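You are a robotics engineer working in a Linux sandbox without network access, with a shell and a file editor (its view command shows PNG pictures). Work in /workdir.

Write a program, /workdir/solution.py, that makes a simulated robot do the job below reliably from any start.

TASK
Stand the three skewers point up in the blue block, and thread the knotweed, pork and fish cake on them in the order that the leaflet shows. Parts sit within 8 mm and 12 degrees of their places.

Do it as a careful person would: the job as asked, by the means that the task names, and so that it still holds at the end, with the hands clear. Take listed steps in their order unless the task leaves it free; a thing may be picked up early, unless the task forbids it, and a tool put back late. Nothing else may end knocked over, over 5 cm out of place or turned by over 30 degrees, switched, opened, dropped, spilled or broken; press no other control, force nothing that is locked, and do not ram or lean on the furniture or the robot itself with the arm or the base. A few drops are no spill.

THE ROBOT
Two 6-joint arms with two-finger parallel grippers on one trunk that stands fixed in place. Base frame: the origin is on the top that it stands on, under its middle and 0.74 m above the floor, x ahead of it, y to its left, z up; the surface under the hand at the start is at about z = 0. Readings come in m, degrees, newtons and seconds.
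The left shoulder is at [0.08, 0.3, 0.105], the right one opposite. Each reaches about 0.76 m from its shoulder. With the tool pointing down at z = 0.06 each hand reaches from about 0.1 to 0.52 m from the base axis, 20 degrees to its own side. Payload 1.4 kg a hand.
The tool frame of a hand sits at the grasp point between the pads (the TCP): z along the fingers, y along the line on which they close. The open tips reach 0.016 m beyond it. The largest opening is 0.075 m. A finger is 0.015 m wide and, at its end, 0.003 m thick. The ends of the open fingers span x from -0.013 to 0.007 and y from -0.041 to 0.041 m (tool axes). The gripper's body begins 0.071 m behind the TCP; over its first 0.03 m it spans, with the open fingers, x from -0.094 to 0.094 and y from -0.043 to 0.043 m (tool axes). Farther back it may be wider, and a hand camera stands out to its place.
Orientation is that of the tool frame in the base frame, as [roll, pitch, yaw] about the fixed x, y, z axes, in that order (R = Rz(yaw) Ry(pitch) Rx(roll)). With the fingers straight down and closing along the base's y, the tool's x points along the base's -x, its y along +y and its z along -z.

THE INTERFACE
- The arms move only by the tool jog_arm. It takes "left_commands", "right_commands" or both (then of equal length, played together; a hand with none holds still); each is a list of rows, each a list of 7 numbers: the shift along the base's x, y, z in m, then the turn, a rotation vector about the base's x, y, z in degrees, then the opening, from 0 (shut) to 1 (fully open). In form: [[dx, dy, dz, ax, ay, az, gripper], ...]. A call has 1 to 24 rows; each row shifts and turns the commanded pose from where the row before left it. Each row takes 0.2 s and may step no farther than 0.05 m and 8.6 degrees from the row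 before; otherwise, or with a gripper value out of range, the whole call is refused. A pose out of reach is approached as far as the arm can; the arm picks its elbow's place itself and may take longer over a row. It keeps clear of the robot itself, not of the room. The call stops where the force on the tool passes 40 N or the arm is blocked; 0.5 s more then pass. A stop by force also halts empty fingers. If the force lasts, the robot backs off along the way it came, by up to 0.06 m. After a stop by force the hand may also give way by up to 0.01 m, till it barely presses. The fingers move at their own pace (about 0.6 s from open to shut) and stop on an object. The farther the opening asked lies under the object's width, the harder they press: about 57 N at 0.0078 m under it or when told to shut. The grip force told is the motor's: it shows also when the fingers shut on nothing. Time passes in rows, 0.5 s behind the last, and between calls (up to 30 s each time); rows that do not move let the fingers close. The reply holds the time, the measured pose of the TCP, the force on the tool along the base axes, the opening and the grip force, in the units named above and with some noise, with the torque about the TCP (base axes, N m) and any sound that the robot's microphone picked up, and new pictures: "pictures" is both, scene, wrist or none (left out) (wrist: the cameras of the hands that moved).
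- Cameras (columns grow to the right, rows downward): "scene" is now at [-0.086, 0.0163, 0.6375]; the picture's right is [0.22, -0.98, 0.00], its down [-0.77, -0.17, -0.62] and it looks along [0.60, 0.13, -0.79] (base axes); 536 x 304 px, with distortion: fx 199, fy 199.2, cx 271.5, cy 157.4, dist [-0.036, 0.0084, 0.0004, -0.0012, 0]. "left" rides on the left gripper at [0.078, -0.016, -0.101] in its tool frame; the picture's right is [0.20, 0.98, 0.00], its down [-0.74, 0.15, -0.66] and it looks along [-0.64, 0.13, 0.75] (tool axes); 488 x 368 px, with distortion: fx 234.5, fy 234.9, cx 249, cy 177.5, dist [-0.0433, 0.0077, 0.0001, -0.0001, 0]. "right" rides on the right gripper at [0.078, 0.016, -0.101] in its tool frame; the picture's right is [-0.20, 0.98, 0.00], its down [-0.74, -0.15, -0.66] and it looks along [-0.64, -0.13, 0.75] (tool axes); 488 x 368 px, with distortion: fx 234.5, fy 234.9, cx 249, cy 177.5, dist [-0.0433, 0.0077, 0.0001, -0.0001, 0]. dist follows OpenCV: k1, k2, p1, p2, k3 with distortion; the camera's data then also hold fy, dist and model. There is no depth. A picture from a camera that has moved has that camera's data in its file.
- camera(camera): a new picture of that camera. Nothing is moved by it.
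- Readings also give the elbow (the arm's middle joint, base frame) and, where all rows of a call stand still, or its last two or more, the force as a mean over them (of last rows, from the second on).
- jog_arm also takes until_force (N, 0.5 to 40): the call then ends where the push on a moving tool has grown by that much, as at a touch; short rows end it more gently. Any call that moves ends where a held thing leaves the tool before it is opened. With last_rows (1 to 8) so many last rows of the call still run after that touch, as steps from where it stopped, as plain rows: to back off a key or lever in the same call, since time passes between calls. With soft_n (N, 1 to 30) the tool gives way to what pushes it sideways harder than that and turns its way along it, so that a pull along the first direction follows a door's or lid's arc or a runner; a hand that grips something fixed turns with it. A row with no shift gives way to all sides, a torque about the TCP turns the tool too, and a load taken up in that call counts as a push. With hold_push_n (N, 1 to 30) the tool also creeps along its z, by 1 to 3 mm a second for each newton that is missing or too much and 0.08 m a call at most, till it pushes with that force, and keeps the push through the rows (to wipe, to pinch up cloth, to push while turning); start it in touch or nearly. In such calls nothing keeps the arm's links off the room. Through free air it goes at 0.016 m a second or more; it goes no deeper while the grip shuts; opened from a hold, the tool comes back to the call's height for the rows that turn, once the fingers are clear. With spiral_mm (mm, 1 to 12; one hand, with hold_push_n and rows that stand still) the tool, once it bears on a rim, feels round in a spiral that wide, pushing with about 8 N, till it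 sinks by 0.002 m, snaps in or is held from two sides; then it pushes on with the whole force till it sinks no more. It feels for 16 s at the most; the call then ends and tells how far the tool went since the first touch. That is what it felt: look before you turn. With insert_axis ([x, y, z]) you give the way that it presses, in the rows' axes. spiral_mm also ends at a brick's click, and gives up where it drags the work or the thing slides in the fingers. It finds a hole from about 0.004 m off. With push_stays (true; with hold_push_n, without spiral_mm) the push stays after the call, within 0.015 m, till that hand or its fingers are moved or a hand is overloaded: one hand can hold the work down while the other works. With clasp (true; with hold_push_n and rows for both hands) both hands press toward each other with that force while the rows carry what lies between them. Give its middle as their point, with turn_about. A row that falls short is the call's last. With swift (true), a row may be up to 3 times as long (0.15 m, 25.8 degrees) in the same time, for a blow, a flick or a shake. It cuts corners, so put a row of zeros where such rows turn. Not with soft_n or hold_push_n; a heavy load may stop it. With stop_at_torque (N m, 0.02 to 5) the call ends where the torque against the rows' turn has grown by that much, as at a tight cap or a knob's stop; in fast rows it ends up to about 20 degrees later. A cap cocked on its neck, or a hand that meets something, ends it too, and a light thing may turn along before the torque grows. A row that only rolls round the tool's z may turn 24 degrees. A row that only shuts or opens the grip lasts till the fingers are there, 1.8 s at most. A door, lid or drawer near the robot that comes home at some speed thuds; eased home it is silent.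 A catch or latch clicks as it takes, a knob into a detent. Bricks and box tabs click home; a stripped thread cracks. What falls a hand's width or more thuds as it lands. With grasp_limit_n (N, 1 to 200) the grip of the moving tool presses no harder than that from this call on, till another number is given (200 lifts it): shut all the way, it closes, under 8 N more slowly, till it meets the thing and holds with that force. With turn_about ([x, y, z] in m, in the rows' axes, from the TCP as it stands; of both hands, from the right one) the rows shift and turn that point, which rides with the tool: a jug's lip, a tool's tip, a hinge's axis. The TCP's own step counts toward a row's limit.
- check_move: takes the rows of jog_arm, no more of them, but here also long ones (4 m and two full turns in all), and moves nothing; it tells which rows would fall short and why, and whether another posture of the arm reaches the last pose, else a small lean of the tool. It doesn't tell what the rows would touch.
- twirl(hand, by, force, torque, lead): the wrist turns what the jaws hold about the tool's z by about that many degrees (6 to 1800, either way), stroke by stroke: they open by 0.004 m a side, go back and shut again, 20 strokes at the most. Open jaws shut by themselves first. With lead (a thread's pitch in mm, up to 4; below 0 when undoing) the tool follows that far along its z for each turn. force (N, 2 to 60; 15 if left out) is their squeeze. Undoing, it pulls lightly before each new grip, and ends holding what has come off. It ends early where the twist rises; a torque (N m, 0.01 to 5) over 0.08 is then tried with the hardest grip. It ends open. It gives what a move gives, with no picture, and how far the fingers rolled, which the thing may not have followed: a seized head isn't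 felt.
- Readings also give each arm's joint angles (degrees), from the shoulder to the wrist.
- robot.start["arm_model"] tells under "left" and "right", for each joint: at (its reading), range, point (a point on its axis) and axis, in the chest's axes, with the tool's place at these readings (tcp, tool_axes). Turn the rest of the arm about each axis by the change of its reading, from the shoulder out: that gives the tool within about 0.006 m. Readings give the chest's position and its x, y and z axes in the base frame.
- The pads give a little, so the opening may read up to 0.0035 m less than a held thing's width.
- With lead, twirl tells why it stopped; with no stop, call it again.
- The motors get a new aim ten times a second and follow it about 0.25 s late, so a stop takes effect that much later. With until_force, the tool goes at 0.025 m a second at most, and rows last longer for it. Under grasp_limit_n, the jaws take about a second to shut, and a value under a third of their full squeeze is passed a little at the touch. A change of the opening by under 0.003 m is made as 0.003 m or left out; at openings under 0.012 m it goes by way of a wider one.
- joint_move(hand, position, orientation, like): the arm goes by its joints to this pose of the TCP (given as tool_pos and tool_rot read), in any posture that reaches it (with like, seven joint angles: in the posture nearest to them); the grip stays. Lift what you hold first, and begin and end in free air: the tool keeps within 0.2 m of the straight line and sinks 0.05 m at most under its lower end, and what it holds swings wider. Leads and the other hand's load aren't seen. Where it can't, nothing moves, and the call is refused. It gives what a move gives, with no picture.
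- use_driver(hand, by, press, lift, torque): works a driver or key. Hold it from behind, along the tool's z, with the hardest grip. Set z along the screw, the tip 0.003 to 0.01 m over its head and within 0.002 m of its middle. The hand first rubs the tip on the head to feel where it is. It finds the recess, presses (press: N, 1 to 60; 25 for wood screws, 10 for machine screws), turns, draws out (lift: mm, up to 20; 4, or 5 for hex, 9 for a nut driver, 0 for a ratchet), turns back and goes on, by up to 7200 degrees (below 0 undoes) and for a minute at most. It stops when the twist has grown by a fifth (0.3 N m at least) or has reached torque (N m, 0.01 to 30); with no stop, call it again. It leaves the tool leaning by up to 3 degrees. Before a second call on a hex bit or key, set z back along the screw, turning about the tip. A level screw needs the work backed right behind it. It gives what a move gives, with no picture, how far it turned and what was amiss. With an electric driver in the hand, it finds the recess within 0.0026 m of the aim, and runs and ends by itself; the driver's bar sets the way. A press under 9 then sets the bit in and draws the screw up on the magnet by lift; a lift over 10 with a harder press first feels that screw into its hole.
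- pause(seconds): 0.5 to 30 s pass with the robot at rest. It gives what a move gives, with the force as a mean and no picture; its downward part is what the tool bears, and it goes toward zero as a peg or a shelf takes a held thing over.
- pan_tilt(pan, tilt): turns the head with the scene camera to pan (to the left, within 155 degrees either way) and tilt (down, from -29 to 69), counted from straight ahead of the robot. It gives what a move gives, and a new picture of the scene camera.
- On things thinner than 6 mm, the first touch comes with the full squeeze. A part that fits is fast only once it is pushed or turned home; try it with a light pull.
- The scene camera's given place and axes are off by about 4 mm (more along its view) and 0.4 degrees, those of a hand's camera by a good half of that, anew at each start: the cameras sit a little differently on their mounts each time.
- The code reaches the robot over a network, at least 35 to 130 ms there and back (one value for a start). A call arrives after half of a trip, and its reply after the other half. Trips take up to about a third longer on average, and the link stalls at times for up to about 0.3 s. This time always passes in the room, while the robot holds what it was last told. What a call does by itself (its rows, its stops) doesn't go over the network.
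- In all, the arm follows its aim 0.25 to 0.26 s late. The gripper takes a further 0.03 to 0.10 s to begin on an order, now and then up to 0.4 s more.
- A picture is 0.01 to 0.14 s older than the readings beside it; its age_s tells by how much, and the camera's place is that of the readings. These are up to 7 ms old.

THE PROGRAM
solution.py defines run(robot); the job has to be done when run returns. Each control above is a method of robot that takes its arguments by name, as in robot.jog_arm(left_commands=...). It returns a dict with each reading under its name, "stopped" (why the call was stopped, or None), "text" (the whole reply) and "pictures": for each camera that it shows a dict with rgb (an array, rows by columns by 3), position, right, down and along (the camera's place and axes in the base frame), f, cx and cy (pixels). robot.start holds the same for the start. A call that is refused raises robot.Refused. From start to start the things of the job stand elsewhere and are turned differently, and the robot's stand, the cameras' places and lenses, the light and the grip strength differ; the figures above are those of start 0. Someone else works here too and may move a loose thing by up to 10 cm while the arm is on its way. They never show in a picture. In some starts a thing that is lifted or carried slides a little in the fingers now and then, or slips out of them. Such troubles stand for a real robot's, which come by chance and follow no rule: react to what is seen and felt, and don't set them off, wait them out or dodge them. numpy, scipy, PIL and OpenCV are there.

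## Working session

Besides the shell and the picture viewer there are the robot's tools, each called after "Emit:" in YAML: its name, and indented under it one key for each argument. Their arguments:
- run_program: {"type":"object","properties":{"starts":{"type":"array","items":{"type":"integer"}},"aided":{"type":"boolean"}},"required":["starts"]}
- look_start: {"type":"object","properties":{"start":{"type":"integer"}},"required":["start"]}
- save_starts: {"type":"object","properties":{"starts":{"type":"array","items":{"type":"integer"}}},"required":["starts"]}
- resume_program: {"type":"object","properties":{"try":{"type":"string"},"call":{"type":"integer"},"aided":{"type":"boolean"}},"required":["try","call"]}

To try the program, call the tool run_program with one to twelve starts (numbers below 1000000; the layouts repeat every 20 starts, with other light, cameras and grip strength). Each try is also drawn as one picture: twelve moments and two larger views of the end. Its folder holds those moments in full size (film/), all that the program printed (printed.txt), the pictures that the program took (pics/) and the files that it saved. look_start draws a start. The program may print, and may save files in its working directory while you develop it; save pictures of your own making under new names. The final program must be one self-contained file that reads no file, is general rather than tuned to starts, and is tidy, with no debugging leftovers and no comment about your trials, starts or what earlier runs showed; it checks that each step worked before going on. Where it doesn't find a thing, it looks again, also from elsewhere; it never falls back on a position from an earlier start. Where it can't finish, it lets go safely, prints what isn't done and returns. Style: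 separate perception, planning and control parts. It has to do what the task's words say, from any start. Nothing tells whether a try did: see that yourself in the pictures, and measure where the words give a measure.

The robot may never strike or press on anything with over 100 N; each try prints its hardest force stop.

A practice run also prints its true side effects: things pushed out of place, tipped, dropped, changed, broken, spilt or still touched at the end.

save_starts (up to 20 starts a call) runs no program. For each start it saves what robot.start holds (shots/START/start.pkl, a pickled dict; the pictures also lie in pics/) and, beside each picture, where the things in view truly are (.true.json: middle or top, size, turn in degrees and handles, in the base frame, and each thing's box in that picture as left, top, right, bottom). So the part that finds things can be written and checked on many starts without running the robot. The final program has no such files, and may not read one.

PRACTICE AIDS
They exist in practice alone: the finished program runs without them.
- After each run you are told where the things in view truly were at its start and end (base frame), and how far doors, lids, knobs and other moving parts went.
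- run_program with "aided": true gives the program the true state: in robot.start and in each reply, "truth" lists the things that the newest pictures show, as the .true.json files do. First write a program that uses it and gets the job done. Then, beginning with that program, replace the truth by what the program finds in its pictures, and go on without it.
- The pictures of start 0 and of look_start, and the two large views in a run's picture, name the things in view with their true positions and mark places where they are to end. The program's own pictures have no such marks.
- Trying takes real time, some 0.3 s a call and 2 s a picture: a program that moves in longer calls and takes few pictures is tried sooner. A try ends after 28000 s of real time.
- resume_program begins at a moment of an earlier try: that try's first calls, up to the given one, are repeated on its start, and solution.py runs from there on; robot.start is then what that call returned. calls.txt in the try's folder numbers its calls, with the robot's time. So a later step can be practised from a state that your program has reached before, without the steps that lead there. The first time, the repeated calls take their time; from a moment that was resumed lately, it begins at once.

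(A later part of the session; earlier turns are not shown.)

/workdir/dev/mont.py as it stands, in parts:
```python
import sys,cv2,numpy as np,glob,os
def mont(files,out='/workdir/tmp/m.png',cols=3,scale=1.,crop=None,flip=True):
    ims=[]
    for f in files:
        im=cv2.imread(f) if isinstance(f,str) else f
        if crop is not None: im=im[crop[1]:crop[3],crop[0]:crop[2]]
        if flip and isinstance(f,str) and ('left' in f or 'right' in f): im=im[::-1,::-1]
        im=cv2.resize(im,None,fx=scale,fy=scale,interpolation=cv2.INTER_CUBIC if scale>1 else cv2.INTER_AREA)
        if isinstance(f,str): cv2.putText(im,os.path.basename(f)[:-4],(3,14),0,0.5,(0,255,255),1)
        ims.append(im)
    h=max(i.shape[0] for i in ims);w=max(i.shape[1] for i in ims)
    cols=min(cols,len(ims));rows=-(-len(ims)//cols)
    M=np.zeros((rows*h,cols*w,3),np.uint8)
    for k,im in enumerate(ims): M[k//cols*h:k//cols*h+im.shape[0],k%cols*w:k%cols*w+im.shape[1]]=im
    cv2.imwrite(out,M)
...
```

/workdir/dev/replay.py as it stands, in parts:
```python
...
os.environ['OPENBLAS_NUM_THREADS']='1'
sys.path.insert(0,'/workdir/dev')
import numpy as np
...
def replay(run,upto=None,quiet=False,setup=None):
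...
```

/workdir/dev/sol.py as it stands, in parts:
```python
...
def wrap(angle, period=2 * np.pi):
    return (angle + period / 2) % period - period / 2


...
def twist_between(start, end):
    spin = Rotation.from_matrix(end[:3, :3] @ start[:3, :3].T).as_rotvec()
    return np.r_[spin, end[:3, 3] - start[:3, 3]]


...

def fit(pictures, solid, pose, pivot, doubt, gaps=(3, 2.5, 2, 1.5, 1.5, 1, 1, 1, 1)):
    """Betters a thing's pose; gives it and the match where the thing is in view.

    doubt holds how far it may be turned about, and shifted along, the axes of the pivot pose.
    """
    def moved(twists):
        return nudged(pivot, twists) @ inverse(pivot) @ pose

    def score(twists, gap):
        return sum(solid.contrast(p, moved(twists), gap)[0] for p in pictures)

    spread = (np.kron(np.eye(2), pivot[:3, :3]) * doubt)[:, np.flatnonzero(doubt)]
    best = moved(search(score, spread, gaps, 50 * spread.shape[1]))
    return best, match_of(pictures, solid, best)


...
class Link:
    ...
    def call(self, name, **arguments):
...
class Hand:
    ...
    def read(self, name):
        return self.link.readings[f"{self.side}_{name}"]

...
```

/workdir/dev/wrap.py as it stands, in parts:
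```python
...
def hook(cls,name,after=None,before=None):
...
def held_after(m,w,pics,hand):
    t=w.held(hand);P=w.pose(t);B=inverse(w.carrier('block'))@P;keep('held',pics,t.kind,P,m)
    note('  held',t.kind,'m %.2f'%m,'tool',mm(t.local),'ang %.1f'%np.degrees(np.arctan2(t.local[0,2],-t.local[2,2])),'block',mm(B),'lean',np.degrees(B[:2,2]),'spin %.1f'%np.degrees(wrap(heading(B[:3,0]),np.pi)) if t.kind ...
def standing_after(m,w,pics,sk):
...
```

Emit:
run_program:
  starts: [0,1,3,4,5,6,7,9]
  aided: true

```text
start 0: the program ran to its end; ended at 920 s after 625 calls; force stops 0; side effects: ks pork1 broken; ks pork1 is still touched; picture: runs/012_start0/film.png
truly, at the start (base frame, m): blue skewer block middle [0.259, -0.026, 0.02], turned 24.0 degrees; bamboo skewer middle [0.28, 0.093, 0.081], turned -90.0 degrees; bamboo skewer middle [0.33, 0.092, 0.081], turned -90.0 degrees; bamboo skewer middle [0.38, 0.092, 0.081], turned -90.0 degrees; pork roll middle [0.283, -0.243, 0.012], turned -85.0 degrees; knotweed ring middle [0.267, 0.317, 0.013], turned -81.0 degrees; pork roll middle [0.288, -0.295, 0.012], turned -85.0 degrees; knotweed ring middle [0.275, 0.266, 0.013], turned -81.0 degrees; knotweed ring middle [0.284, 0.215, 0.013], turned -81.0 degrees; fish cake ring middle [0.347, -0.238, 0.012], turned -85.0 degrees; knotweed ring middle [0.33, 0.328, 0.013], turned -81.0 degrees; pork roll middle [0.302, -0.363, 0.012], turned 35.0 degrees; fish cake ring middle [0.375, -0.295, 0.012], turned -177.0 degrees; knotweed ring middle [0.338, 0.276, 0.013], turned -81.0 degrees; fish cake ring middle [0.334, -0.303, 0.012], turned 174.0 degrees; knotweed ring middle [0.309, 0.249, 0.01], turned 167.0 degrees
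truly, at the end (base frame, m): blue skewer block middle [0.259, -0.026, 0.02], turned 24.0 degrees; pork roll middle [0.317, -0.003, 0.097], turned 27.0 degrees; knotweed ring middle [0.259, -0.027, 0.098], turned 150.0 degrees; pork roll middle [0.246, -0.304, 0.123], turned -98.0 degrees; fish cake ring middle [0.26, -0.027, 0.075], turned 11.0 degrees; knotweed ring middle [0.203, -0.051, 0.12], turned 128.0 degrees; pork roll middle [0.317, -0.002, 0.051], turned 128.0 degrees; fish cake ring middle [0.204, -0.052, 0.097], turned -81.0 degrees; fish cake ring middle [0.203, -0.05, 0.051], turned -116.0 degrees; knotweed ring middle [0.31, 0.246, 0.01], turned -79.0 degrees; knotweed ring tray middle [0.307, 0.271, 0.009], turned -81.0 degrees; pork roll tray middle [0.32, -0.293, 0.009], turned -85.0 degrees; skewer holder middle [0.332, 0.093, 0.013], turned -91.0 degrees; skewer leaflet middle [0.568, -0.102, 0.133], turned -99.0 degrees
[315] Setback: the pork does not come to rest over the point.
[597] Setback: the pork cannot be threaded as it is held.
[611] Setback: the pork cannot be threaded as it is held.
[625] Setback: the pork cannot be threaded as it is held.
[625] Not done: the pork cannot be threaded as it is held.
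wall 1773 sim 1687 cpu 87 calls 625 pics 208

start 1: the program ran to its end; ended at 932 s after 617 calls; force stops 0; side effects: ks pork0 broken; picture: runs/012_start1/film.png
truly, at the start (base frame, m): blue skewer block middle [0.354, 0.057, 0.02], turned -99.0 degrees; bamboo skewer middle [0.267, 0.207, 0.081], turned -91.0 degrees; bamboo skewer middle [0.317, 0.206, 0.081], turned -91.0 degrees; bamboo skewer middle [0.367, 0.206, 0.081], turned -91.0 degrees; pork roll middle [0.278, -0.148, 0.012], turned -90.0 degrees; pork roll middle [0.278, -0.2, 0.012], turned -90.0 degrees; knotweed ring middle [0.299, 0.395, 0.01], turned 70.0 degrees; knotweed ring middle [0.267, 0.361, 0.01], turned 87.0 degrees; fish cake ring middle [0.342, -0.148, 0.012], turned -90.0 degrees; knotweed ring middle [0.34, 0.429, 0.013], turned -96.0 degrees; pork roll middle [0.278, -0.252, 0.012], turned -90.0 degrees; fish cake ring middle [0.342, -0.2, 0.012], turned -90.0 degrees; knotweed ring middle [0.334, 0.377, 0.013], turned -96.0 degrees; fish cake ring middle [0.342, -0.252, 0.012], turned -90.0 degrees; knotweed ring middle [0.343, 0.328, 0.01], turned 67.0 degrees; skewer holder middle [0.319, 0.206, 0.013], turned -91.0 degrees
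truly, at the end (base frame, m): blue skewer block middle [0.354, 0.057, 0.02], turned -99.0 degrees; bamboo skewer middle [0.347, -0.004, 0.084], turned -99.0 degrees; bamboo skewer middle [0.355, 0.057, 0.084], turned -99.0 degrees; bamboo skewer middle [0.366, 0.118, 0.084], turned -99.0 degrees; pork roll middle [0.365, 0.12, 0.051], turned -10.0 degrees; pork roll middle [0.365, 0.12, 0.097], turned -18.0 degrees; knotweed ring middle [0.348, -0.004, 0.12], turned 106.0 degrees; knotweed ring middle [0.354, 0.058, 0.098], turned 164.0 degrees; fish cake ring middle [0.344, -0.003, 0.051], turned -129.0 degrees; pork roll middle [0.358, 0.055, 0.121], turned -102.0 degrees; fish cake ring middle [0.356, 0.058, 0.075], turned -102.0 degrees; fish cake ring middle [0.347, -0.006, 0.097], turned -20.0 degrees; knotweed ring middle [0.368, 0.118, 0.12], turned 141.0 degrees; knotweed ring tray middle [0.302, 0.38, 0.009], turned -96.0 degrees; pork roll tray middle [0.31, -0.2, 0.009], turned -90.0 degrees; skewer holder middle [0.318, 0.206, 0.013], turned -91.0 degrees
[387] Setback: the knotweed does not come to rest over the point.
[617] Done.
wall 1793 sim 1713 cpu 80 calls 617 pics 205

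start 3: the program ran to its end; ended at 41 s after 18 calls; force stops 0; side effects: none; picture: runs/012_start3/film.png
truly, at the start (base frame, m): blue skewer block middle [0.261, 0.009, 0.02], turned -14.0 degrees; bamboo skewer middle [0.236, 0.212, 0.081], turned -93.0 degrees; bamboo skewer middle [0.286, 0.209, 0.081], turned -93.0 degrees; bamboo skewer middle [0.336, 0.207, 0.081], turned -93.0 degrees; pork roll middle [0.228, -0.148, 0.012], turned -90.0 degrees; pork roll middle [0.228, -0.2, 0.012], turned -90.0 degrees; knotweed ring middle [0.228, 0.365, 0.013], turned -90.0 degrees; knotweed ring middle [0.228, 0.313, 0.013], turned -90.0 degrees; fish cake ring middle [0.292, -0.148, 0.012], turned -90.0 degrees; knotweed ring middle [0.292, 0.417, 0.013], turned -90.0 degrees; pork roll middle [0.228, -0.252, 0.012], turned -90.0 degrees; fish cake ring middle [0.292, -0.2, 0.012], turned -90.0 degrees; knotweed ring middle [0.292, 0.365, 0.013], turned -90.0 degrees; fish cake ring middle [0.267, -0.251, 0.012], turned 89.0 degrees; knotweed ring middle [0.314, 0.313, 0.01], turned 83.0 degrees; skewer holder middle [0.289, 0.209, 0.013], turned -93.0 degrees
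truly, at the end (base frame, m): blue skewer block middle [0.261, 0.009, 0.02], turned -14.0 degrees; bamboo skewer middle [0.236, 0.212, 0.081], turned -93.0 degrees; bamboo skewer middle [0.286, 0.209, 0.081], turned -93.0 degrees; bamboo skewer middle [0.336, 0.207, 0.081], turned -93.0 degrees; pork roll middle [0.228, -0.148, 0.012], turned -90.0 degrees; knotweed ring middle [0.228, 0.417, 0.013], turned -90.0 degrees; pork roll middle [0.228, -0.2, 0.012], turned -90.0 degrees; knotweed ring middle [0.228, 0.365, 0.013], turned -90.0 degrees; knotweed ring middle [0.228, 0.313, 0.013], turned -90.0 degrees; fish cake ring middle [0.292, -0.148, 0.012], turned -90.0 degrees; knotweed ring middle [0.292, 0.417, 0.013], turned -90.0 degrees; pork roll middle [0.228, -0.252, 0.012], turned -90.0 degrees; fish cake ring middle [0.292, -0.2, 0.012], turned -90.0 degrees; knotweed ring middle [0.292, 0.365, 0.013], turned -90.0 degrees; fish cake ring middle [0.267, -0.251, 0.012], turned 89.0 degrees; knotweed ring middle [0.314, 0.313, 0.01], turned 83.0 degrees
[6] Setback: there is no free way for the arm.
[11] Setback: there is no free way for the arm.
[18] Setback: there is no free way for the arm.
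[18] Not done: there is no free way for the arm.
wall 65 sim 53 cpu 10 calls 18 pics 10

start 4: the program ran to its end; ended at 249 s after 144 calls; force stops 0; side effects: ks skewer2 is still touched; picture: runs/012_start4/film.png
truly, at the start (base frame, m): blue skewer block middle [0.234, -0.12, 0.02], turned 170.0 degrees; bamboo skewer middle [0.234, 0.047, 0.081], turned -97.0 degrees; bamboo skewer middle [0.284, 0.041, 0.081], turned -97.0 degrees; bamboo skewer middle [0.334, 0.035, 0.081], turned -97.0 degrees; pork roll middle [0.228, -0.298, 0.012], turned -90.0 degrees; knotweed ring middle [0.228, 0.267, 0.013], turned -90.0 degrees; pork roll middle [0.228, -0.35, 0.012], turned -90.0 degrees; knotweed ring middle [0.252, 0.213, 0.01], turned -7.0 degrees; knotweed ring middle [0.247, 0.156, 0.01], turned -52.0 degrees; fish cake ring middle [0.292, -0.298, 0.012], turned -90.0 degrees; knotweed ring middle [0.292, 0.267, 0.013], turned -90.0 degrees; fish cake ring middle [0.292, -0.35, 0.012], turned -90.0 degrees; knotweed ring middle [0.292, 0.215, 0.013], turned -90.0 degrees; fish cake ring middle [0.292, -0.402, 0.012], turned -90.0 degrees; knotweed ring middle [0.292, 0.163, 0.013], turned -90.0 degrees; pork roll tray middle [0.26, -0.35, 0.009], turned -90.0 degrees
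truly, at the end (base frame, m): blue skewer block middle [0.234, -0.12, 0.02], turned 170.0 degrees; bamboo skewer middle [0.146, 0.372, 0.182], turned -105.0 degrees; bamboo skewer middle [0.165, -0.158, 0.042], turned 175.0 degrees; bamboo skewer middle [0.246, 0.344, 0.18], turned -105.0 degrees; pork roll middle [0.228, -0.298, 0.012], turned -90.0 degrees; knotweed ring middle [0.228, 0.267, 0.013], turned -90.0 degrees; pork roll middle [0.228, -0.35, 0.012], turned -90.0 degrees; knotweed ring middle [0.252, 0.213, 0.01], turned -7.0 degrees; knotweed ring middle [0.247, 0.156, 0.01], turned -52.0 degrees; fish cake ring middle [0.292, -0.298, 0.012], turned -90.0 degrees; knotweed ring middle [0.292, 0.267, 0.013], turned -90.0 degrees; pork roll middle [0.228, -0.402, 0.012], turned -90.0 degrees; fish cake ring middle [0.292, -0.35, 0.012], turned -90.0 degrees; knotweed ring middle [0.292, 0.215, 0.013], turned -90.0 degrees; fish cake ring middle [0.292, -0.402, 0.012], turned -90.0 degrees; knotweed ring middle [0.292, 0.163, 0.013], turned -90.0 degrees
[74] Setback: the block is not where it was.
[135] Setback: the holder is not where it was.
[140] Setback: the holder is not where it was.
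[144] Setback: the holder is not where it was.
[144] Not done: the holder is not where it was.
wall 472 sim 449 cpu 22 calls 144 pics 46

start 5: the program ran to its end; ended at 1129 s after 751 calls; force stops 0; side effects: none; picture: runs/012_start5/film.png
truly, at the start (base frame, m): blue skewer block middle [0.268, -0.089, 0.02], turned 6.0 degrees; bamboo skewer middle [0.284, 0.03, 0.081], turned -88.0 degrees; bamboo skewer middle [0.334, 0.032, 0.081], turned -88.0 degrees; bamboo skewer middle [0.384, 0.034, 0.081], turned -88.0 degrees; pork roll middle [0.278, -0.298, 0.012], turned -90.0 degrees; knotweed ring middle [0.297, 0.27, 0.013], turned -95.0 degrees; pork roll middle [0.278, -0.35, 0.012], turned -90.0 degrees; knotweed ring middle [0.321, 0.224, 0.01], turned -59.0 degrees; knotweed ring middle [0.277, 0.162, 0.01], turned 34.0 degrees; fish cake ring middle [0.342, -0.298, 0.012], turned -90.0 degrees; knotweed ring middle [0.361, 0.264, 0.013], turned -95.0 degrees; pork roll middle [0.278, -0.402, 0.012], turned -90.0 degrees; fish cake ring middle [0.342, -0.35, 0.012], turned -90.0 degrees; knotweed ring middle [0.356, 0.212, 0.013], turned -95.0 degrees; fish cake ring middle [0.332, -0.4, 0.012], turned -177.0 degrees; knotweed ring middle [0.328, 0.157, 0.01], turned 85.0 degrees
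truly, at the end (base frame, m): blue skewer block middle [0.268, -0.089, 0.02], turned 6.0 degrees; bamboo skewer middle [0.268, -0.089, 0.084], turned 6.0 degrees; bamboo skewer middle [0.331, -0.083, 0.084], turned 6.0 degrees; pork roll middle [0.332, -0.083, 0.051], turned 22.0 degrees; pork roll middle [0.33, -0.084, 0.097], turned 6.0 degrees; knotweed ring middle [0.268, -0.088, 0.098], turned 125.0 degrees; knotweed ring middle [0.332, -0.082, 0.12], turned 153.0 degrees; fish cake ring middle [0.206, -0.097, 0.051], turned -90.0 degrees; pork roll middle [0.271, -0.091, 0.121], turned 39.0 degrees; fish cake ring middle [0.269, -0.089, 0.075], turned -68.0 degrees; fish cake ring middle [0.204, -0.097, 0.097], turned -22.0 degrees; knotweed ring middle [0.206, -0.096, 0.12], turned 100.0 degrees; pork roll tray middle [0.31, -0.35, 0.009], turned -90.0 degrees; knotweed ring tray middle [0.324, 0.215, 0.009], turned -95.0 degrees; skewer holder middle [0.336, 0.033, 0.013], turned -87.0 degrees; skewer leaflet middle [0.571, -0.126, 0.133], turned -99.0 degrees
[321] Setback: the pork does not come to rest over the point.
[365] Setback: the pork does not come to rest over the point.
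[448] Setback: the knotweed does not come to rest over the point.
[493] Setback: the fingers have lost their load.
[751] Done.
wall 2215 sim 2122 cpu 94 calls 751 pics 248

start 6: the program ran to its end; ended at 591 s after 378 calls; force stops 0; side effects: ks knotweed1 is still touched; picture: runs/012_start6/film.png
truly, at the start (base frame, m): blue skewer block middle [0.316, -0.012, 0.02], turned 135.0 degrees; bamboo skewer middle [0.263, 0.13, 0.081], turned -91.0 degrees; bamboo skewer middle [0.313, 0.129, 0.081], turned -91.0 degrees; bamboo skewer middle [0.363, 0.128, 0.081], turned -91.0 degrees; pork roll middle [0.278, -0.198, 0.012], turned -90.0 degrees; knotweed ring middle [0.278, 0.367, 0.013], turned -90.0 degrees; pork roll middle [0.278, -0.25, 0.012], turned -90.0 degrees; knotweed ring middle [0.278, 0.315, 0.013], turned -90.0 degrees; knotweed ring middle [0.276, 0.282, 0.01], turned 108.0 degrees; fish cake ring middle [0.342, -0.198, 0.012], turned -90.0 degrees; knotweed ring middle [0.342, 0.367, 0.013], turned -90.0 degrees; pork roll middle [0.289, -0.315, 0.012], turned 88.0 degrees; fish cake ring middle [0.342, -0.25, 0.012], turned -90.0 degrees; knotweed ring middle [0.318, 0.304, 0.01], turned 138.0 degrees; fish cake ring middle [0.342, -0.302, 0.012], turned -90.0 degrees; knotweed ring middle [0.361, 0.319, 0.01], turned 69.0 degrees
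truly, at the end (base frame, m): blue skewer block middle [0.23, -0.04, 0.02], turned 129.0 degrees; bamboo skewer middle [0.269, -0.088, 0.084], turned 134.0 degrees; bamboo skewer middle [0.229, -0.041, 0.084], turned 133.0 degrees; bamboo skewer middle [0.19, 0.008, 0.084], turned 131.0 degrees; pork roll middle [0.278, -0.198, 0.012], turned -90.0 degrees; knotweed ring middle [0.278, 0.367, 0.013], turned -90.0 degrees; pork roll middle [0.191, 0.007, 0.051], turned 37.0 degrees; knotweed ring middle [0.227, -0.04, 0.181], turned 97.0 degrees; knotweed ring middle [0.276, 0.279, 0.01], turned -100.0 degrees; fish cake ring middle [0.342, -0.198, 0.012], turned -90.0 degrees; knotweed ring middle [0.342, 0.367, 0.013], turned -90.0 degrees; pork roll middle [0.289, -0.315, 0.012], turned 88.0 degrees; fish cake ring middle [0.342, -0.25, 0.012], turned -90.0 degrees; knotweed ring middle [0.316, 0.302, 0.01], turned -137.0 degrees; fish cake ring middle [0.342, -0.302, 0.012], turned -90.0 degrees; knotweed ring middle [0.362, 0.316, 0.01], turned -72.0 degrees
[37] Setback: the block is not where it was.
[279] Setback: the knotweed does not come to rest over the point.
[328] Setback: the knotweed does not come to rest over the point.
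[378] Setback: the knotweed does not come to rest over the point.
[378] Not done: the knotweed does not come to rest over the point.
wall 1084 sim 1030 cpu 54 calls 378 pics 129

start 7: the program ran to its end; ended at 755 s after 498 calls; force stops 0; side effects: ks fish2 is still touched; picture: runs/012_start7/film.png
truly, at the start (base frame, m): blue skewer block middle [0.226, -0.049, 0.02], turned 112.0 degrees; bamboo skewer middle [0.231, 0.1, 0.081], turned -89.0 degrees; bamboo skewer middle [0.281, 0.101, 0.081], turned -89.0 degrees; bamboo skewer middle [0.331, 0.102, 0.081], turned -89.0 degrees; pork roll middle [0.228, -0.248, 0.012], turned -90.0 degrees; knotweed ring middle [0.228, 0.317, 0.013], turned -90.0 degrees; pork roll middle [0.228, -0.3, 0.012], turned -90.0 degrees; knotweed ring middle [0.255, 0.257, 0.01], turned -10.0 degrees; knotweed ring middle [0.228, 0.213, 0.013], turned -90.0 degrees; fish cake ring middle [0.292, -0.248, 0.012], turned -90.0 degrees; knotweed ring middle [0.292, 0.317, 0.013], turned -90.0 degrees; pork roll middle [0.228, -0.352, 0.012], turned -90.0 degrees; fish cake ring middle [0.292, -0.3, 0.012], turned -90.0 degrees; knotweed ring middle [0.292, 0.265, 0.013], turned -90.0 degrees; fish cake ring middle [0.292, -0.352, 0.012], turned -90.0 degrees; knotweed ring middle [0.292, 0.213, 0.013], turned -90.0 degrees
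truly, at the end (base frame, m): blue skewer block middle [0.226, -0.049, 0.02], turned 112.0 degrees; bamboo skewer middle [0.249, -0.106, 0.084], turned -66.0 degrees; pork roll middle [0.205, 0.009, 0.051], turned 9.0 degrees; knotweed ring middle [0.227, -0.049, 0.098], turned 150.0 degrees; pork roll middle [0.207, 0.007, 0.097], turned 13.0 degrees; knotweed ring middle [0.254, 0.254, 0.01], turned -109.0 degrees; fish cake ring middle [0.227, -0.048, 0.075], turned -6.0 degrees; knotweed ring middle [0.292, 0.317, 0.013], turned -90.0 degrees; pork roll middle [0.228, -0.352, 0.012], turned -90.0 degrees; fish cake ring middle [0.251, -0.107, 0.051], turned -66.0 degrees; knotweed ring middle [0.249, -0.109, 0.074], turned 161.0 degrees; fish cake ring middle [0.207, -0.325, 0.132], turned -116.0 degrees; pork roll tray middle [0.26, -0.3, 0.009], turned -90.0 degrees; knotweed ring tray middle [0.26, 0.265, 0.009], turned -90.0 degrees; skewer holder middle [0.283, 0.101, 0.013], turned -89.0 degrees; skewer leaflet middle [0.53, -0.028, 0.133], turned -95.0 degrees
[255] Setback: the fingers have lost their load.
[469] Setback: the fish cake cannot be threaded as it is held.
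[484] Setback: the fish cake cannot be threaded as it is held.
[498] Setback: the fish cake cannot be threaded as it is held.
[498] Not done: the fish cake cannot be threaded as it is held.
wall 1350 sim 1282 cpu 69 calls 498 pics 164

start 9: the program ran to its end; ended at 55 s after 23 calls; force stops 0; side effects: none; picture: runs/012_start9/film.png
truly, at the start (base frame, m): blue skewer block middle [0.207, -0.006, 0.02], turned -137.0 degrees; bamboo skewer middle [0.199, 0.135, 0.081], turned -86.0 degrees; bamboo skewer middle [0.249, 0.139, 0.081], turned -86.0 degrees; bamboo skewer middle [0.299, 0.143, 0.081], turned -86.0 degrees; pork roll middle [0.228, -0.198, 0.012], turned -90.0 degrees; knotweed ring middle [0.228, 0.367, 0.013], turned -90.0 degrees; pork roll middle [0.228, -0.25, 0.012], turned -90.0 degrees; knotweed ring middle [0.228, 0.315, 0.013], turned -90.0 degrees; knotweed ring middle [0.228, 0.263, 0.013], turned -90.0 degrees; fish cake ring middle [0.292, -0.198, 0.012], turned -90.0 degrees; knotweed ring middle [0.292, 0.367, 0.013], turned -90.0 degrees; pork roll middle [0.23, -0.312, 0.012], turned -102.0 degrees; fish cake ring middle [0.276, -0.257, 0.012], turned 17.0 degrees; knotweed ring middle [0.292, 0.315, 0.013], turned -90.0 degrees; fish cake ring middle [0.292, -0.302, 0.012], turned -90.0 degrees; knotweed ring middle [0.27, 0.282, 0.01], turned 144.0 degrees
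truly, at the end (base frame, m): blue skewer block middle [0.207, -0.006, 0.02], turned -137.0 degrees; bamboo skewer middle [0.199, 0.135, 0.081], turned -86.0 degrees; bamboo skewer middle [0.249, 0.139, 0.081], turned -86.0 degrees; bamboo skewer middle [0.299, 0.143, 0.081], turned -86.0 degrees; pork roll middle [0.228, -0.198, 0.012], turned -90.0 degrees; knotweed ring middle [0.228, 0.367, 0.013], turned -90.0 degrees; pork roll middle [0.228, -0.25, 0.012], turned -90.0 degrees; knotweed ring middle [0.228, 0.315, 0.013], turned -90.0 degrees; knotweed ring middle [0.228, 0.263, 0.013], turned -90.0 degrees; fish cake ring middle [0.292, -0.198, 0.012], turned -90.0 degrees; knotweed ring middle [0.292, 0.367, 0.013], turned -90.0 degrees; pork roll middle [0.23, -0.312, 0.012], turned -102.0 degrees; fish cake ring middle [0.276, -0.257, 0.012], turned 17.0 degrees; knotweed ring middle [0.292, 0.315, 0.013], turned -90.0 degrees; fish cake ring middle [0.292, -0.302, 0.012], turned -90.0 degrees; knotweed ring middle [0.27, 0.282, 0.01], turned 144.0 degrees
[8] Setback: there is no free way for the arm.
[15] Setback: there is no free way for the arm.
[23] Setback: there is no free way for the arm.
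[23] Not done: there is no free way for the arm.
wall 84 sim 69 cpu 13 calls 23 pics 12
```

```bash
cd /workdir; cat > tmp/a.py <<'EOF'
import pickle,sys
for st in (0,1,5,7,6):
  s,L=pickle.load(open(f'/workdir/runs/012_start{st}/log.pkl','rb'));o=[]
  for i,(n,a,r) in enumerate(L):
    if 'grasp_limit_n' in a and a['grasp_limit_n']<100:
        sd='left' if 'left_commands' in a else 'right';k=sd+'_commands';v=[]
        for x in L[i:]:
            if k in x[1] and x[1][k][-1][6]>0: break
            if sd+'_opening' in x[2]: v.append((x[2][sd+'_opening']*1000,x[2][sd+'_grasp_force']))
        o.append('%d%s %.1f/%.1f>%.1f/%.1f'%(i+1,sd[0],*v[0],min(v)[0],max(q[1] for q in v)))
  print(st,' | '.join(o))
EOF
python3 tmp/a.py; grep -h "PICK.*pork" runs/012_start[01]/notes.txt | cut -c1-90; cut -c1-170 runs/012_start4/notes.txt | grep -v rings | head -30; cat runs/012_start0/printed.txt | tail -3
```

```text
0 214r 21.1/6.6>21.1/6.6 | 245l 17.4/6.0>17.4/6.2 | 280r 20.0/6.1>20.0/6.9 | 362l 17.4/2.9>17.4/3.3 | 398r 21.1/5.8>21.1/7.1 | 435l 16.6/6.8>16.6/7.7 | 462r 20.7/7.1>20.7/7.3 | 499l 16.3/6.3>16.3/7.2 | 522r 19.2/6.7>19.2/7.0 | 552l 16.3/6.7>16.3/7.3 | 584r 16.6/0.5>15.5/7.3
1 185r 20.6/6.4>20.6/6.8 | 219l 16.4/4.5>16.4/5.0 | 257l 19.2/17.7>17.5/17.7 | 280l 16.4/5.7>16.1/6.6 | 315r 22.4/5.1>22.4/5.1 | 351l 16.8/4.1>16.4/4.2 | 426r 21.7/3.0>21.7/4.3 | 456l 16.1/5.4>16.1/6.2 | 492l 20.6/4.8>20.6/5.7 | 520l 16.1/7.3>16.1/7.8 | 555r 23.4/2.9>23.4/2.9 | 596l 16.1/6.1>16.1/7.1
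5 211r 22.3/3.6>22.3/4.1 | 245l 16.4/7.0>16.4/7.1 | 286r 20.4/6.1>20.2/6.6 | 416l 17.4/4.8>17.4/5.5 | 491r 0.2/0.0>0.2/0.0 | 524r 22.1/7.4>22.1/8.2 | 558l 16.6/7.3>16.6/7.7 | 603r 22.1/7.0>22.1/7.8 | 627l 16.2/7.2>16.2/7.4 | 652r 21.8/2.9>21.8/3.4 | 679l 16.2/7.3>16.2/7.7 | 710r 19.9/6.9>19.9/7.5 | 735l 16.2/7.6>16.2/7.6
7 200r 23.9/2.0>23.9/2.5 | 222l 17.9/1.2>17.9/2.7 | 253r 0.0/38.8>0.0/38.8 | 285r 22.4/5.3>22.4/6.1 | 316l 16.3/5.9>16.3/7.0 | 347r 22.0/6.2>22.0/6.7 | 376l 17.5/6.5>17.5/6.8 | 404r 21.3/4.4>21.3/4.6 | 439l 17.5/3.2>17.5/3.6 | 468r 21.7/5.8>21.3/5.8
6 220r 21.6/2.7>21.6/3.5 | 247l 17.3/6.8>17.3/8.3
[263] PICK right pork [ 289.8 -296.2   12. ] tilt 30 az -60 rating 0.0164 open 0.039
[266] PICK right pork [ 290.8 -291.7   12. ] tilt 30 az -70 rating 0.0170 open 0.039
[269] PICK right pork [ 307.1 -361.3   12. ] tilt 30 az -80 rating 0.0172 open 0.039
[513] PICK right pork [ 289.  -237.8   12. ] tilt 30 az -70 rating 0.0204 open 0.039
[573] PICK right pork [ 291.4 -293.8   12. ] tilt 30 az -10 rating 0.0208 open 0.039
[246] PICK left pork [ 271.  -142.2   12. ] tilt 30 az -60 rating 0.0084 open 0.039
[250] PICK left pork [ 271.  -142.2   12. ] tilt 30 az -60 rating 0.0086 open 0.039
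[481] PICK left pork [ 274. -194.   12.] tilt 30 az -70 rating 0.0104 open 0.039
[485] PICK left pork [ 273.6 -193.9   12. ] tilt 30 az -80 rating 0.0122 open 0.039
[545] PICK right pork [ 273. -246.   12.] tilt 30 az 90 rating 0.0206 open 0.039
[37] card ['pkpk', 'kfkp', 'fkfk']
[47] PICK left skewer [284.8  43.5   6. ] tilt 25 az -7 rating 0.0283 open 0.026
[50]   stand m 0.78 tip [ -5.3   0.2 155.9]
[58]   grasped 0.0027 51.6
[58]   watcher None None worker tilt 25 az -100 down to 117
[61]   held skewer m 0.65 tool [ 39.1   1.1 101.5] ang -22.2 block [-61.2  -4.1  48.9] lean [-0.2  2.5] spin -0.7 F [1.3, -2.0, 1.4] op 0.0027
[66]   held skewer m 0.60 tool [ 39.    1.  104.1] ang -20.3 block [-61.9  -0.2  43.5] lean [-0.3  1.5] spin -0.2 F [-0.4, 1.4, -0.8] op 0.0027
[68]   held skewer m 0.56 tool [ 38.2   0.9 105.5] ang -19.3 block [-62.3  -1.   35.2] lean [0.3 1.6] spin 0.0 F [0.4, -0.2, -0.8] op 0.0027
[70]   held skewer m 0.58 tool [ 36.7   1.6 108.1] ang -18.4 block [-61.2  -4.1  32.2] lean [-1.2  3.1] spin 0.4 F [0.1, 0.5, 10.5] op 0.0027
[72]   held skewer m 0.65 tool [ 44.3   2.2 108.3] ang -22.0 block [-58.8 -15.7  25.5] lean [-1.8  1.1] spin -0.7 F [-2.5, 3.6, 16.8] op 0.0027
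[74]   astray left ['block']
[74] PRINT Setback: the block is not where it was.
[74] TAKE STOCK
[89]   watcher None None worker tilt 22 az -98 down to 127
[92]   held skewer m 0.55 tool [ 55.4   6.  106. ] ang -26.2 block [-58.6  14.2  47.4] lean [-1.7 -4.7] spin -2.7 F [0.9, -2.3, 1.4] op 0.0027
[97]   held skewer m 0.64 tool [ 65.6   5.2 102.8] ang -30.1 block [-62.2   9.8  43.7] lean [ 0.2 -3.7] spin -0.4 F [0.2, -1.1, 0.2] op 0.0027
[102]   held skewer m 0.61 tool [ 64.5   6.2 106.6] ang -28.5 block [-61.   -2.7  42. ] lean [-0.4  1.7] spin -0.6 F [0.3, -1.3, 0.1] op 0.0027
[107]   held skewer m 0.59 tool [ 63.6   6.4 109.8] ang -27.3 block [-62.2  -1.6  40.7] lean [-0.1  1.1] spin 0.1 F [1.2, -3.5, 0.9] op 0.0027
[113]   held skewer m 0.61 tool [ 63.3   6.9 109. ] ang -27.0 block [-62.    1.9  32.6] lean [-0.1 -0. ] spin -0.3 F [0.3, -0.6, 0.3] op 0.0027
[115]   held skewer m 0.65 tool [ 63.9   5.7 111.2] ang -27.8 block [-61.1  -1.5   8.9] lean [ 0.1 -0.4] spin 1.1 F [2.2, -4.7, 3.3] op 0.0027
[118]   stand m 0.28 tip [-73.9   2.4 158.1]
[118] PICK left skewer [334.4  40.3   6. ] tilt 25 az 8 rating 0.0315 open 0.026
[121]   stand m 0.76 tip [ 51.2  -3.  155.9]
[130]   grasped 0.0027 51.4
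[131]   watcher [ 111.4 -170.4  126. ] tilt 40 az 17 worker tilt 25 az -85 down to 118
[135]   astray right ['holder']
[135] PRINT Setback: the holder is not where it was.
[135] TAKE STOCK
[140]   astray right ['holder']
[140] PRINT Setback: the holder is not where it was.
[625] Setback: the pork cannot be threaded as it is held.
[625] Not done: the pork cannot be threaded as it is held.
wall 1773 sim 1687 cpu 87 calls 625 pics 208
```

View /workdir/runs/012_start4/film.png

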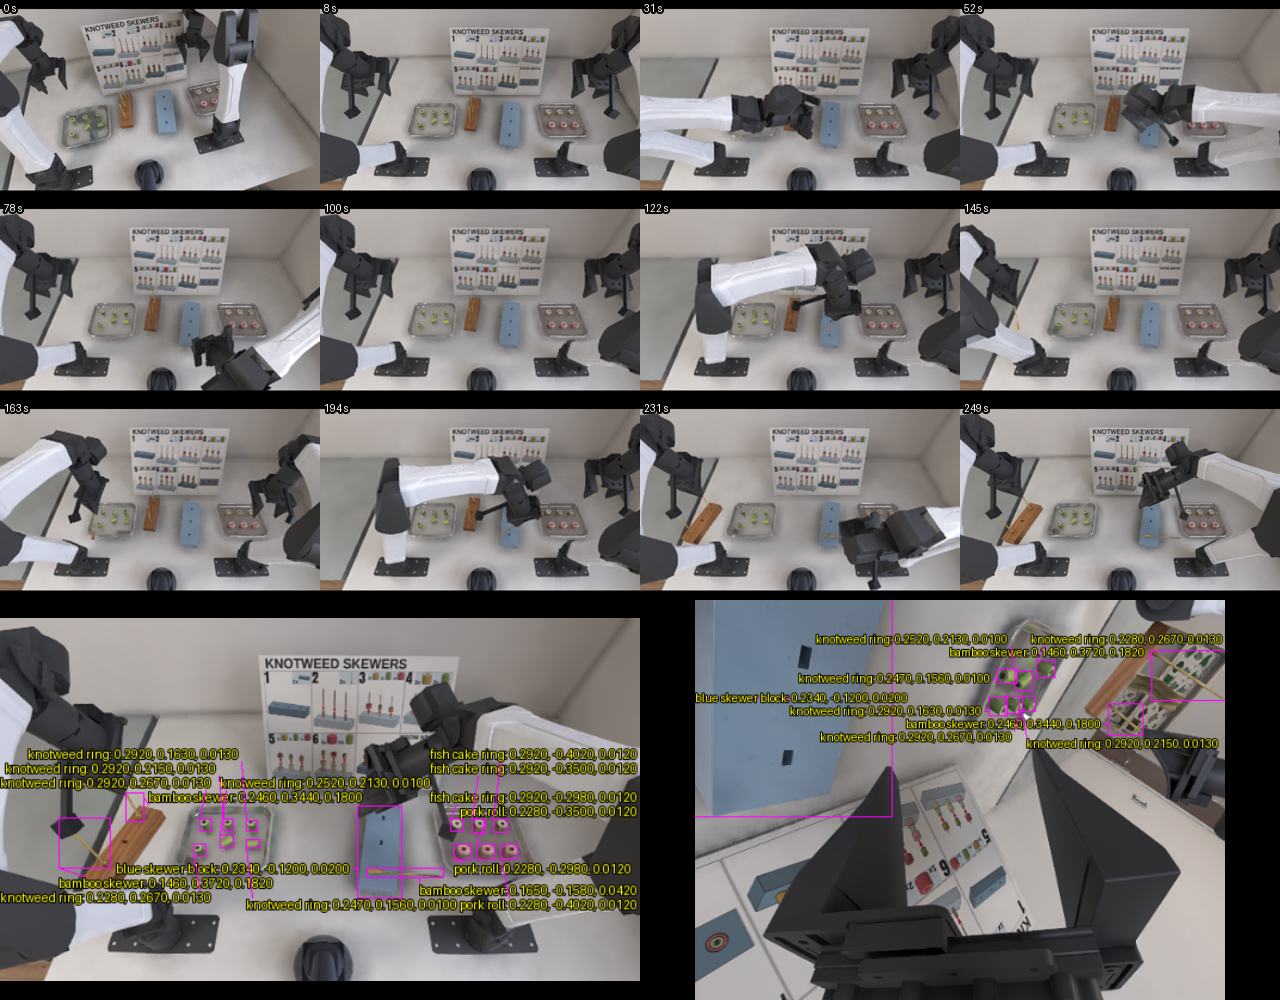

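```bash
cd /workdir; cat > dev/pv.py <<'EOF'
"""pv.py run call... : hand pictures of a run near the fingers, flipped; prints truth"""
import sys,pickle,glob,cv2,numpy as np
sys.path.insert(0,'/workdir/dev')
from mont import mont
ims=[]
for arg in sys.argv[1:]:
    if '_' in arg: s,L=pickle.load(open(glob.glob(f'/workdir/runs/{arg}')[0]+'/log.pkl','rb'));run=arg;continue
    a,_,b=arg.partition('-')
    for i in range(int(a),int(b or a)+1):
        for c,d in L[i-1][2].get('pictures',{}).items():
            im=d['rgb'][...,::-1]
            if c!='scene': im=im[::-1,::-1][110:,70:420]
            im=im.copy();cv2.putText(im,f'{run[-2:]} {i} {c}',(3,14),0,.5,(0,255,255),1);ims.append(im)
mont(ims,'/workdir/tmp/m.png',4,1.1)
EOF
python3 dev/pv.py 012_start0 574-597 012_start1 251-262; sed -n '/^\[573/,/^\[598/p' runs/012_start0/notes.txt | cut -c1-170
cat > tmp/a.py <<'EOF'
import sys;sys.path.insert(0,'/workdir/dev')
from replay import *
def setup(wrap,sol):
    from sol import np,twist_between
    def before(j,p,goal,f): wrap.G=goal;wrap.P=p
    def send(r,h,tw,*a,**k):
        if getattr(wrap,'G',None) is not None:
            t=twist_between(wrap.G,h.pose);print(len(wrap.REC.log),np.degrees(t[:3]),t[3:]*1000,h.read('wrist_force'),h.opening)
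    wrap.hook(sol.Job,'grasp',lambda *a:setattr(wrap,'G',None),before);wrap.hook(sol.Hand,'send',send)
replay('012_start4',131,setup=setup,quiet=True)
EOF
python3 tmp/a.py
```

```text
[573]   stack knotweed m 0.62 [-62.4  -1.  119.9]
[573] PICK right pork [ 291.4 -293.8   12. ] tilt 30 az -10 rating 0.0208 open 0.039
[585]   grasped 0.0155 6.2
[587]   watcher [194.4  62.6 269.2] tilt 40 az -43 worker tilt 30 az 63 down to 131
[591]   held pork m 0.43 tool [-5.7  0.7 12.5] ang -26.8 block [  3.7   5.1 179.8] lean [ 3.2 -8.8]  F [1.0, 0.0, 1.3] op 0.0155
[591]   stand m 0.84 tip [  0.1  -0.5 158.1]
[597]   held pork m 0.42 tool [-5.2  0.6 10.1] ang -3.7 block [ -1.4  -1.  180.6] lean [-14.2 -17.3]  F [0.7, -0.1, -0.9] op 0.0155
[597]   stand m 0.84 tip [  0.   -0.2 158.2]
[597] PRINT Setback: the pork cannot be threaded as it is held.
[597] TAKE STOCK
[611] PRINT Setback: the pork cannot be threaded as it is held.
[611] TAKE STOCK
[625] PRINT Setback: the pork cannot be threaded as it is held.
[625] PRINT Not done: the pork cannot be threaded as it is held.
51 [0.  0.2 0.1] [ 0.   0.9 63. ] [0.4, -0.5, 0.5] 0.0265
52 [0.  0.2 0. ] [-0.  1. 63.] [0.5, -0.9, 1.7] 0.0265
53 [-0.3 -0.1  0. ] [-0.  -0.3 62.9] [0.8, 0.2, -0.4] 0.0265
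54 [-0.1 -0.5  0.2] [-0.8  0.3  2.2] [0.0, 0.1, 0.2] 0.0265
55 [-0.2 -0.2 -0.1] [-1.3 -0.9  1. ] [-0.3, 0.5, 0.5] 0.0265
56 [ 0.3  0.2 -0.1] [-1.3 -0.5 -1.9] [-1.0, 0.4, 0.7] 0.0265
57 [ 0.2  0.1 -0.2] [-1.  -0.9 -1.9] [-1.3, 0.0, 0.1] 0.0027
58 [ 0.4  0.2 -0.3] [-0.1  0.3 73.4] [-0.4, 0.2, -1.4] 0.0027
122 [-0.   0.3  0.4] [ 0.2  0.8 62.3] [-1.5, 3.4, -1.4] 0.0259
123 [0.  0.3 0.2] [-0.1  0.5 62.4] [-0.8, 0.9, 0.7] 0.0259
124 [0.1 0.  0. ] [ 0.5  1.5 60.2] [1.5, -2.1, 1.0] 0.0259
125 [-0.2 -0.3 -0.1] [ 0.9 -0.7 65.6] [-0.2, -0.2, 0.1] 0.0259
126 [0.4 0.3 0.1] [-0.5  0.4 -0.9] [1.1, -1.2, -0.6] 0.0259
127 [-0.1 -0.   0.1] [ 0.1 -1.1 -1.7] [3.3, -3.0, 0.9] 0.0259
128 [-0.1 -0.1  0.1] [-0.5 -0.2 -0.8] [0.0, -0.9, -0.1] 0.0259
129 [-0.1 -0.   0.1] [-0.8 -0.4 -0.8] [-0.2, 0.0, -0.9] 0.0027
130 [ 0.2  0.1 -0.3] [-2.   0.3 75.6] [-0.2, 1.2, -1.8] 0.0027
end
```

View /workdir/tmp/m.png

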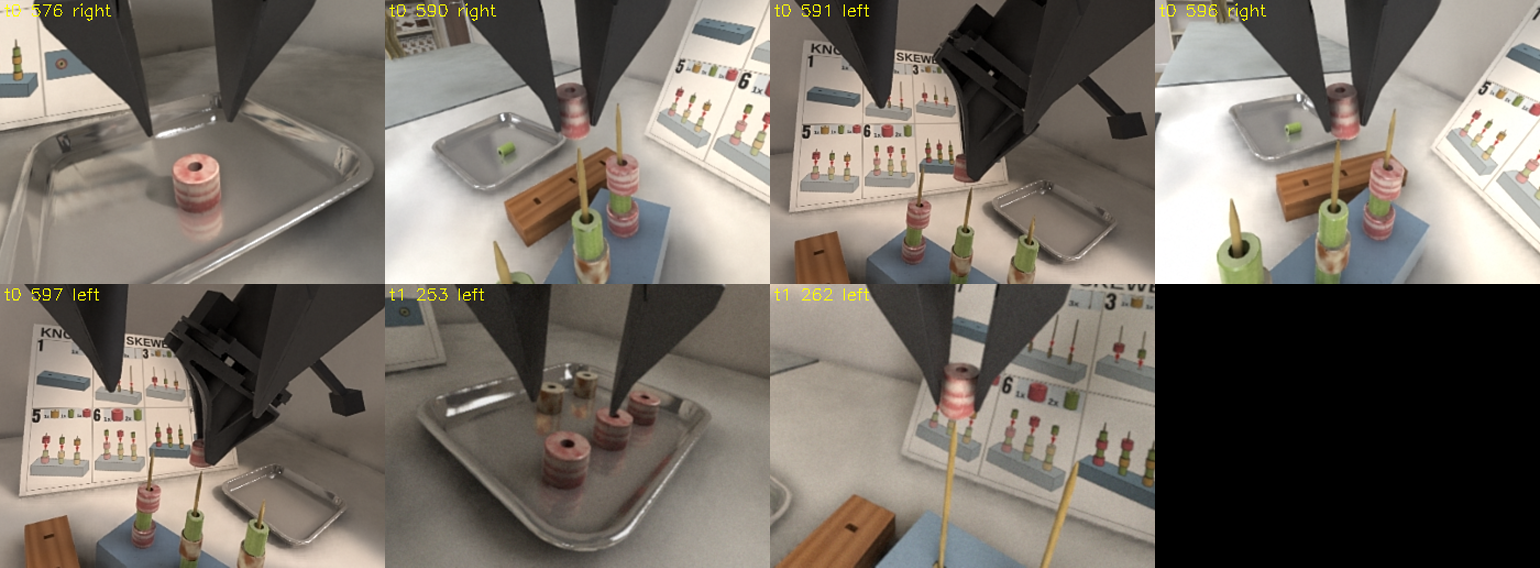

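```bash
cd /workdir; f(){ sed -n "/^\[$2\] PICK/,/^\[$3\] PRINT/p" runs/012_start$1/notes.txt | grep -v "stand m\|rings" | cut -c1-135; }; grep PICK runs/012_start6/notes.txt | tail -1; grep PICK runs/012_start7/notes.txt | tail -1; f 6 236 279; sed -n '/^\[45[0-9]\] PICK/,/^\[469/p' runs/012_start7/notes.txt | cut -c1-150; grep -h "stack " runs/012_start*/notes.txt | awk '{k=substr($3,1,1); m=($4=="cake")?$6:$5; a[k]=a[k]" "m} END{for(k in a)print k,a[k]}'; grep -h -B7 "does not come" runs/012_start[015]/notes.txt | grep -v "stand m" | cut -c1-135 | head -24
```

```text
[238] PICK left knotweed [279.  317.7  13. ] tilt 30 az 50 rating 0.0165 open 0.03
[459] PICK right fish cake [ 288.4 -350.2   12.5] tilt 15 az 31 rating 0.0109 open 0.035
[459] PICK right fish cake [ 288.4 -350.2   12.5] tilt 15 az 31 rating 0.0109 open 0.035
[469]   grasped 0.0217 5.5
k  0.38 0.66 0.84 0.59 0.62 0.52 0.67 0.48 0.72 0.60 0.69 0.45 0.69 0.61 0.74 0.65 0.71 0.65 0.72 0.71 0.68
p  0.60 0.69 0.48 0.57 0.56 0.82 0.63 0.58 0.46 0.72 0.64
f  0.46 0.66 0.52 0.46 0.68 0.58 0.78 0.70 0.61 0.74 0.67
[298]   held pork m 0.61 tool [-4.4 -0.7 14.2] ang -32.5 block [ 63.1  -1.5 179. ] lean [ 2.7 -0.7]  F [-1.6, -3.3, -2.4] op 0.02
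[305]   held pork m 0.59 tool [-3.5 -1.  12.6] ang -30.5 block [ 61.6  -2.5 180.1] lean [-1.3 -2. ]  F [-2.4, -1.5, -2.2] op 0.02
[311]   held pork m 0.61 tool [-3.  -0.8 13. ] ang -29.8 block [ 61.5   0.6 177.4] lean [-0.1 -0.3]  F [0.4, -1.1, -0.6] op 0.02
[315] PRINT Setback: the pork does not come to rest over the point.
--
[371]   held knotweed m 0.49 tool [ 0.5 -0.2 12.6] ang -63.2 block [ 66.1  -0.2 208.8] lean [ 3.2 -1.6]  F [0.6, 0.5, 1.2] op 0.0164
[377]   held knotweed m 0.50 tool [ 0.3 -0.1 12.7] ang -64.2 block [ 66.2  -0.4 208.8] lean [ 3.9 -2.4]  F [0.3, 0.1, 0.2] op 0.0164
[383]   held knotweed m 0.52 tool [ 0.3 -0.1 12.7] ang -62.5 block [ 66.2  -0.3 208.6] lean [ 3.6 -0.6]  F [0.7, 0.2, 1.4] op 0.0164
[387] PRINT Setback: the knotweed does not come to rest over the point.
--
[305]   held pork m 0.62 tool [-1.4  0.1 10.2] ang -33.1 block [ 60.8  -0.1 181. ] lean [8.  2.7]  F [-2.8, -2.5, -3.2] op 0.0202
[312]   held pork m 0.54 tool [-1.9  0.1 11.3] ang -22.8 block [ 62.1  -0.1 179.3] lean [ -1.5 -10.7]  F [0.0, -0.1, -1.8] op 0.0202
[319]   held pork m 0.59 tool [-1.2  0.1 10.6] ang -32.0 block [ 60.1  -0.7 181.5] lean [8.2 2.7]  F [-1.6, -0.5, -2.8] op 0.0202
[321] PRINT Setback: the pork does not come to rest over the point.
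--
[348]   held pork m 0.62 tool [-1.3  0.4 10.7] ang -31.7 block [ 61.8  -1.6 180.4] lean [0.1 2.3]  F [0.6, 0.0, 0.4] op 0.0202
[355]   held pork m 0.62 tool [-1.5  0.2 10.5] ang -32.0 block [ 66.9   8.5 203.1] lean [ 2.8 -2.6]  F [1.2, -1.0, -0.1] op 0.0202
[362]   held pork m 0.56 tool [-2.6  0.8 11.6] ang -30.7 block [ 61.4   0.5 181.7] lean [ 0.2 -1.9]  F [0.1, 0.5, 0.8] op 0.0202
[365] PRINT Setback: the pork does not come to rest over the point.
--
[436]   held knotweed m 0.62 tool [-1.2  0.9  8.8] ang -38.6 block [-62.9  -2.6 179.1] lean [ 0.2 -4.6]  F [0.6, -2.2, 0.2] op 0.0174
[442]   held knotweed m 0.59 tool [-0.2  1.1  7.7] ang -43.0 block [-60.4   0.4 182.8] lean [ 0.2 -4.6]  F [-0.6, 0.4, -0.4] op 0.0174
[446]   held knotweed m 0.57 tool [-0.1  1.2  7.8] ang -36.2 block [-60.5   0.8 180.5] lean [1.  7.7]  F [-0.5, -0.1, 0.3] op 0.0174
[448] PRINT Setback: the knotweed does not come to rest over the point.
```

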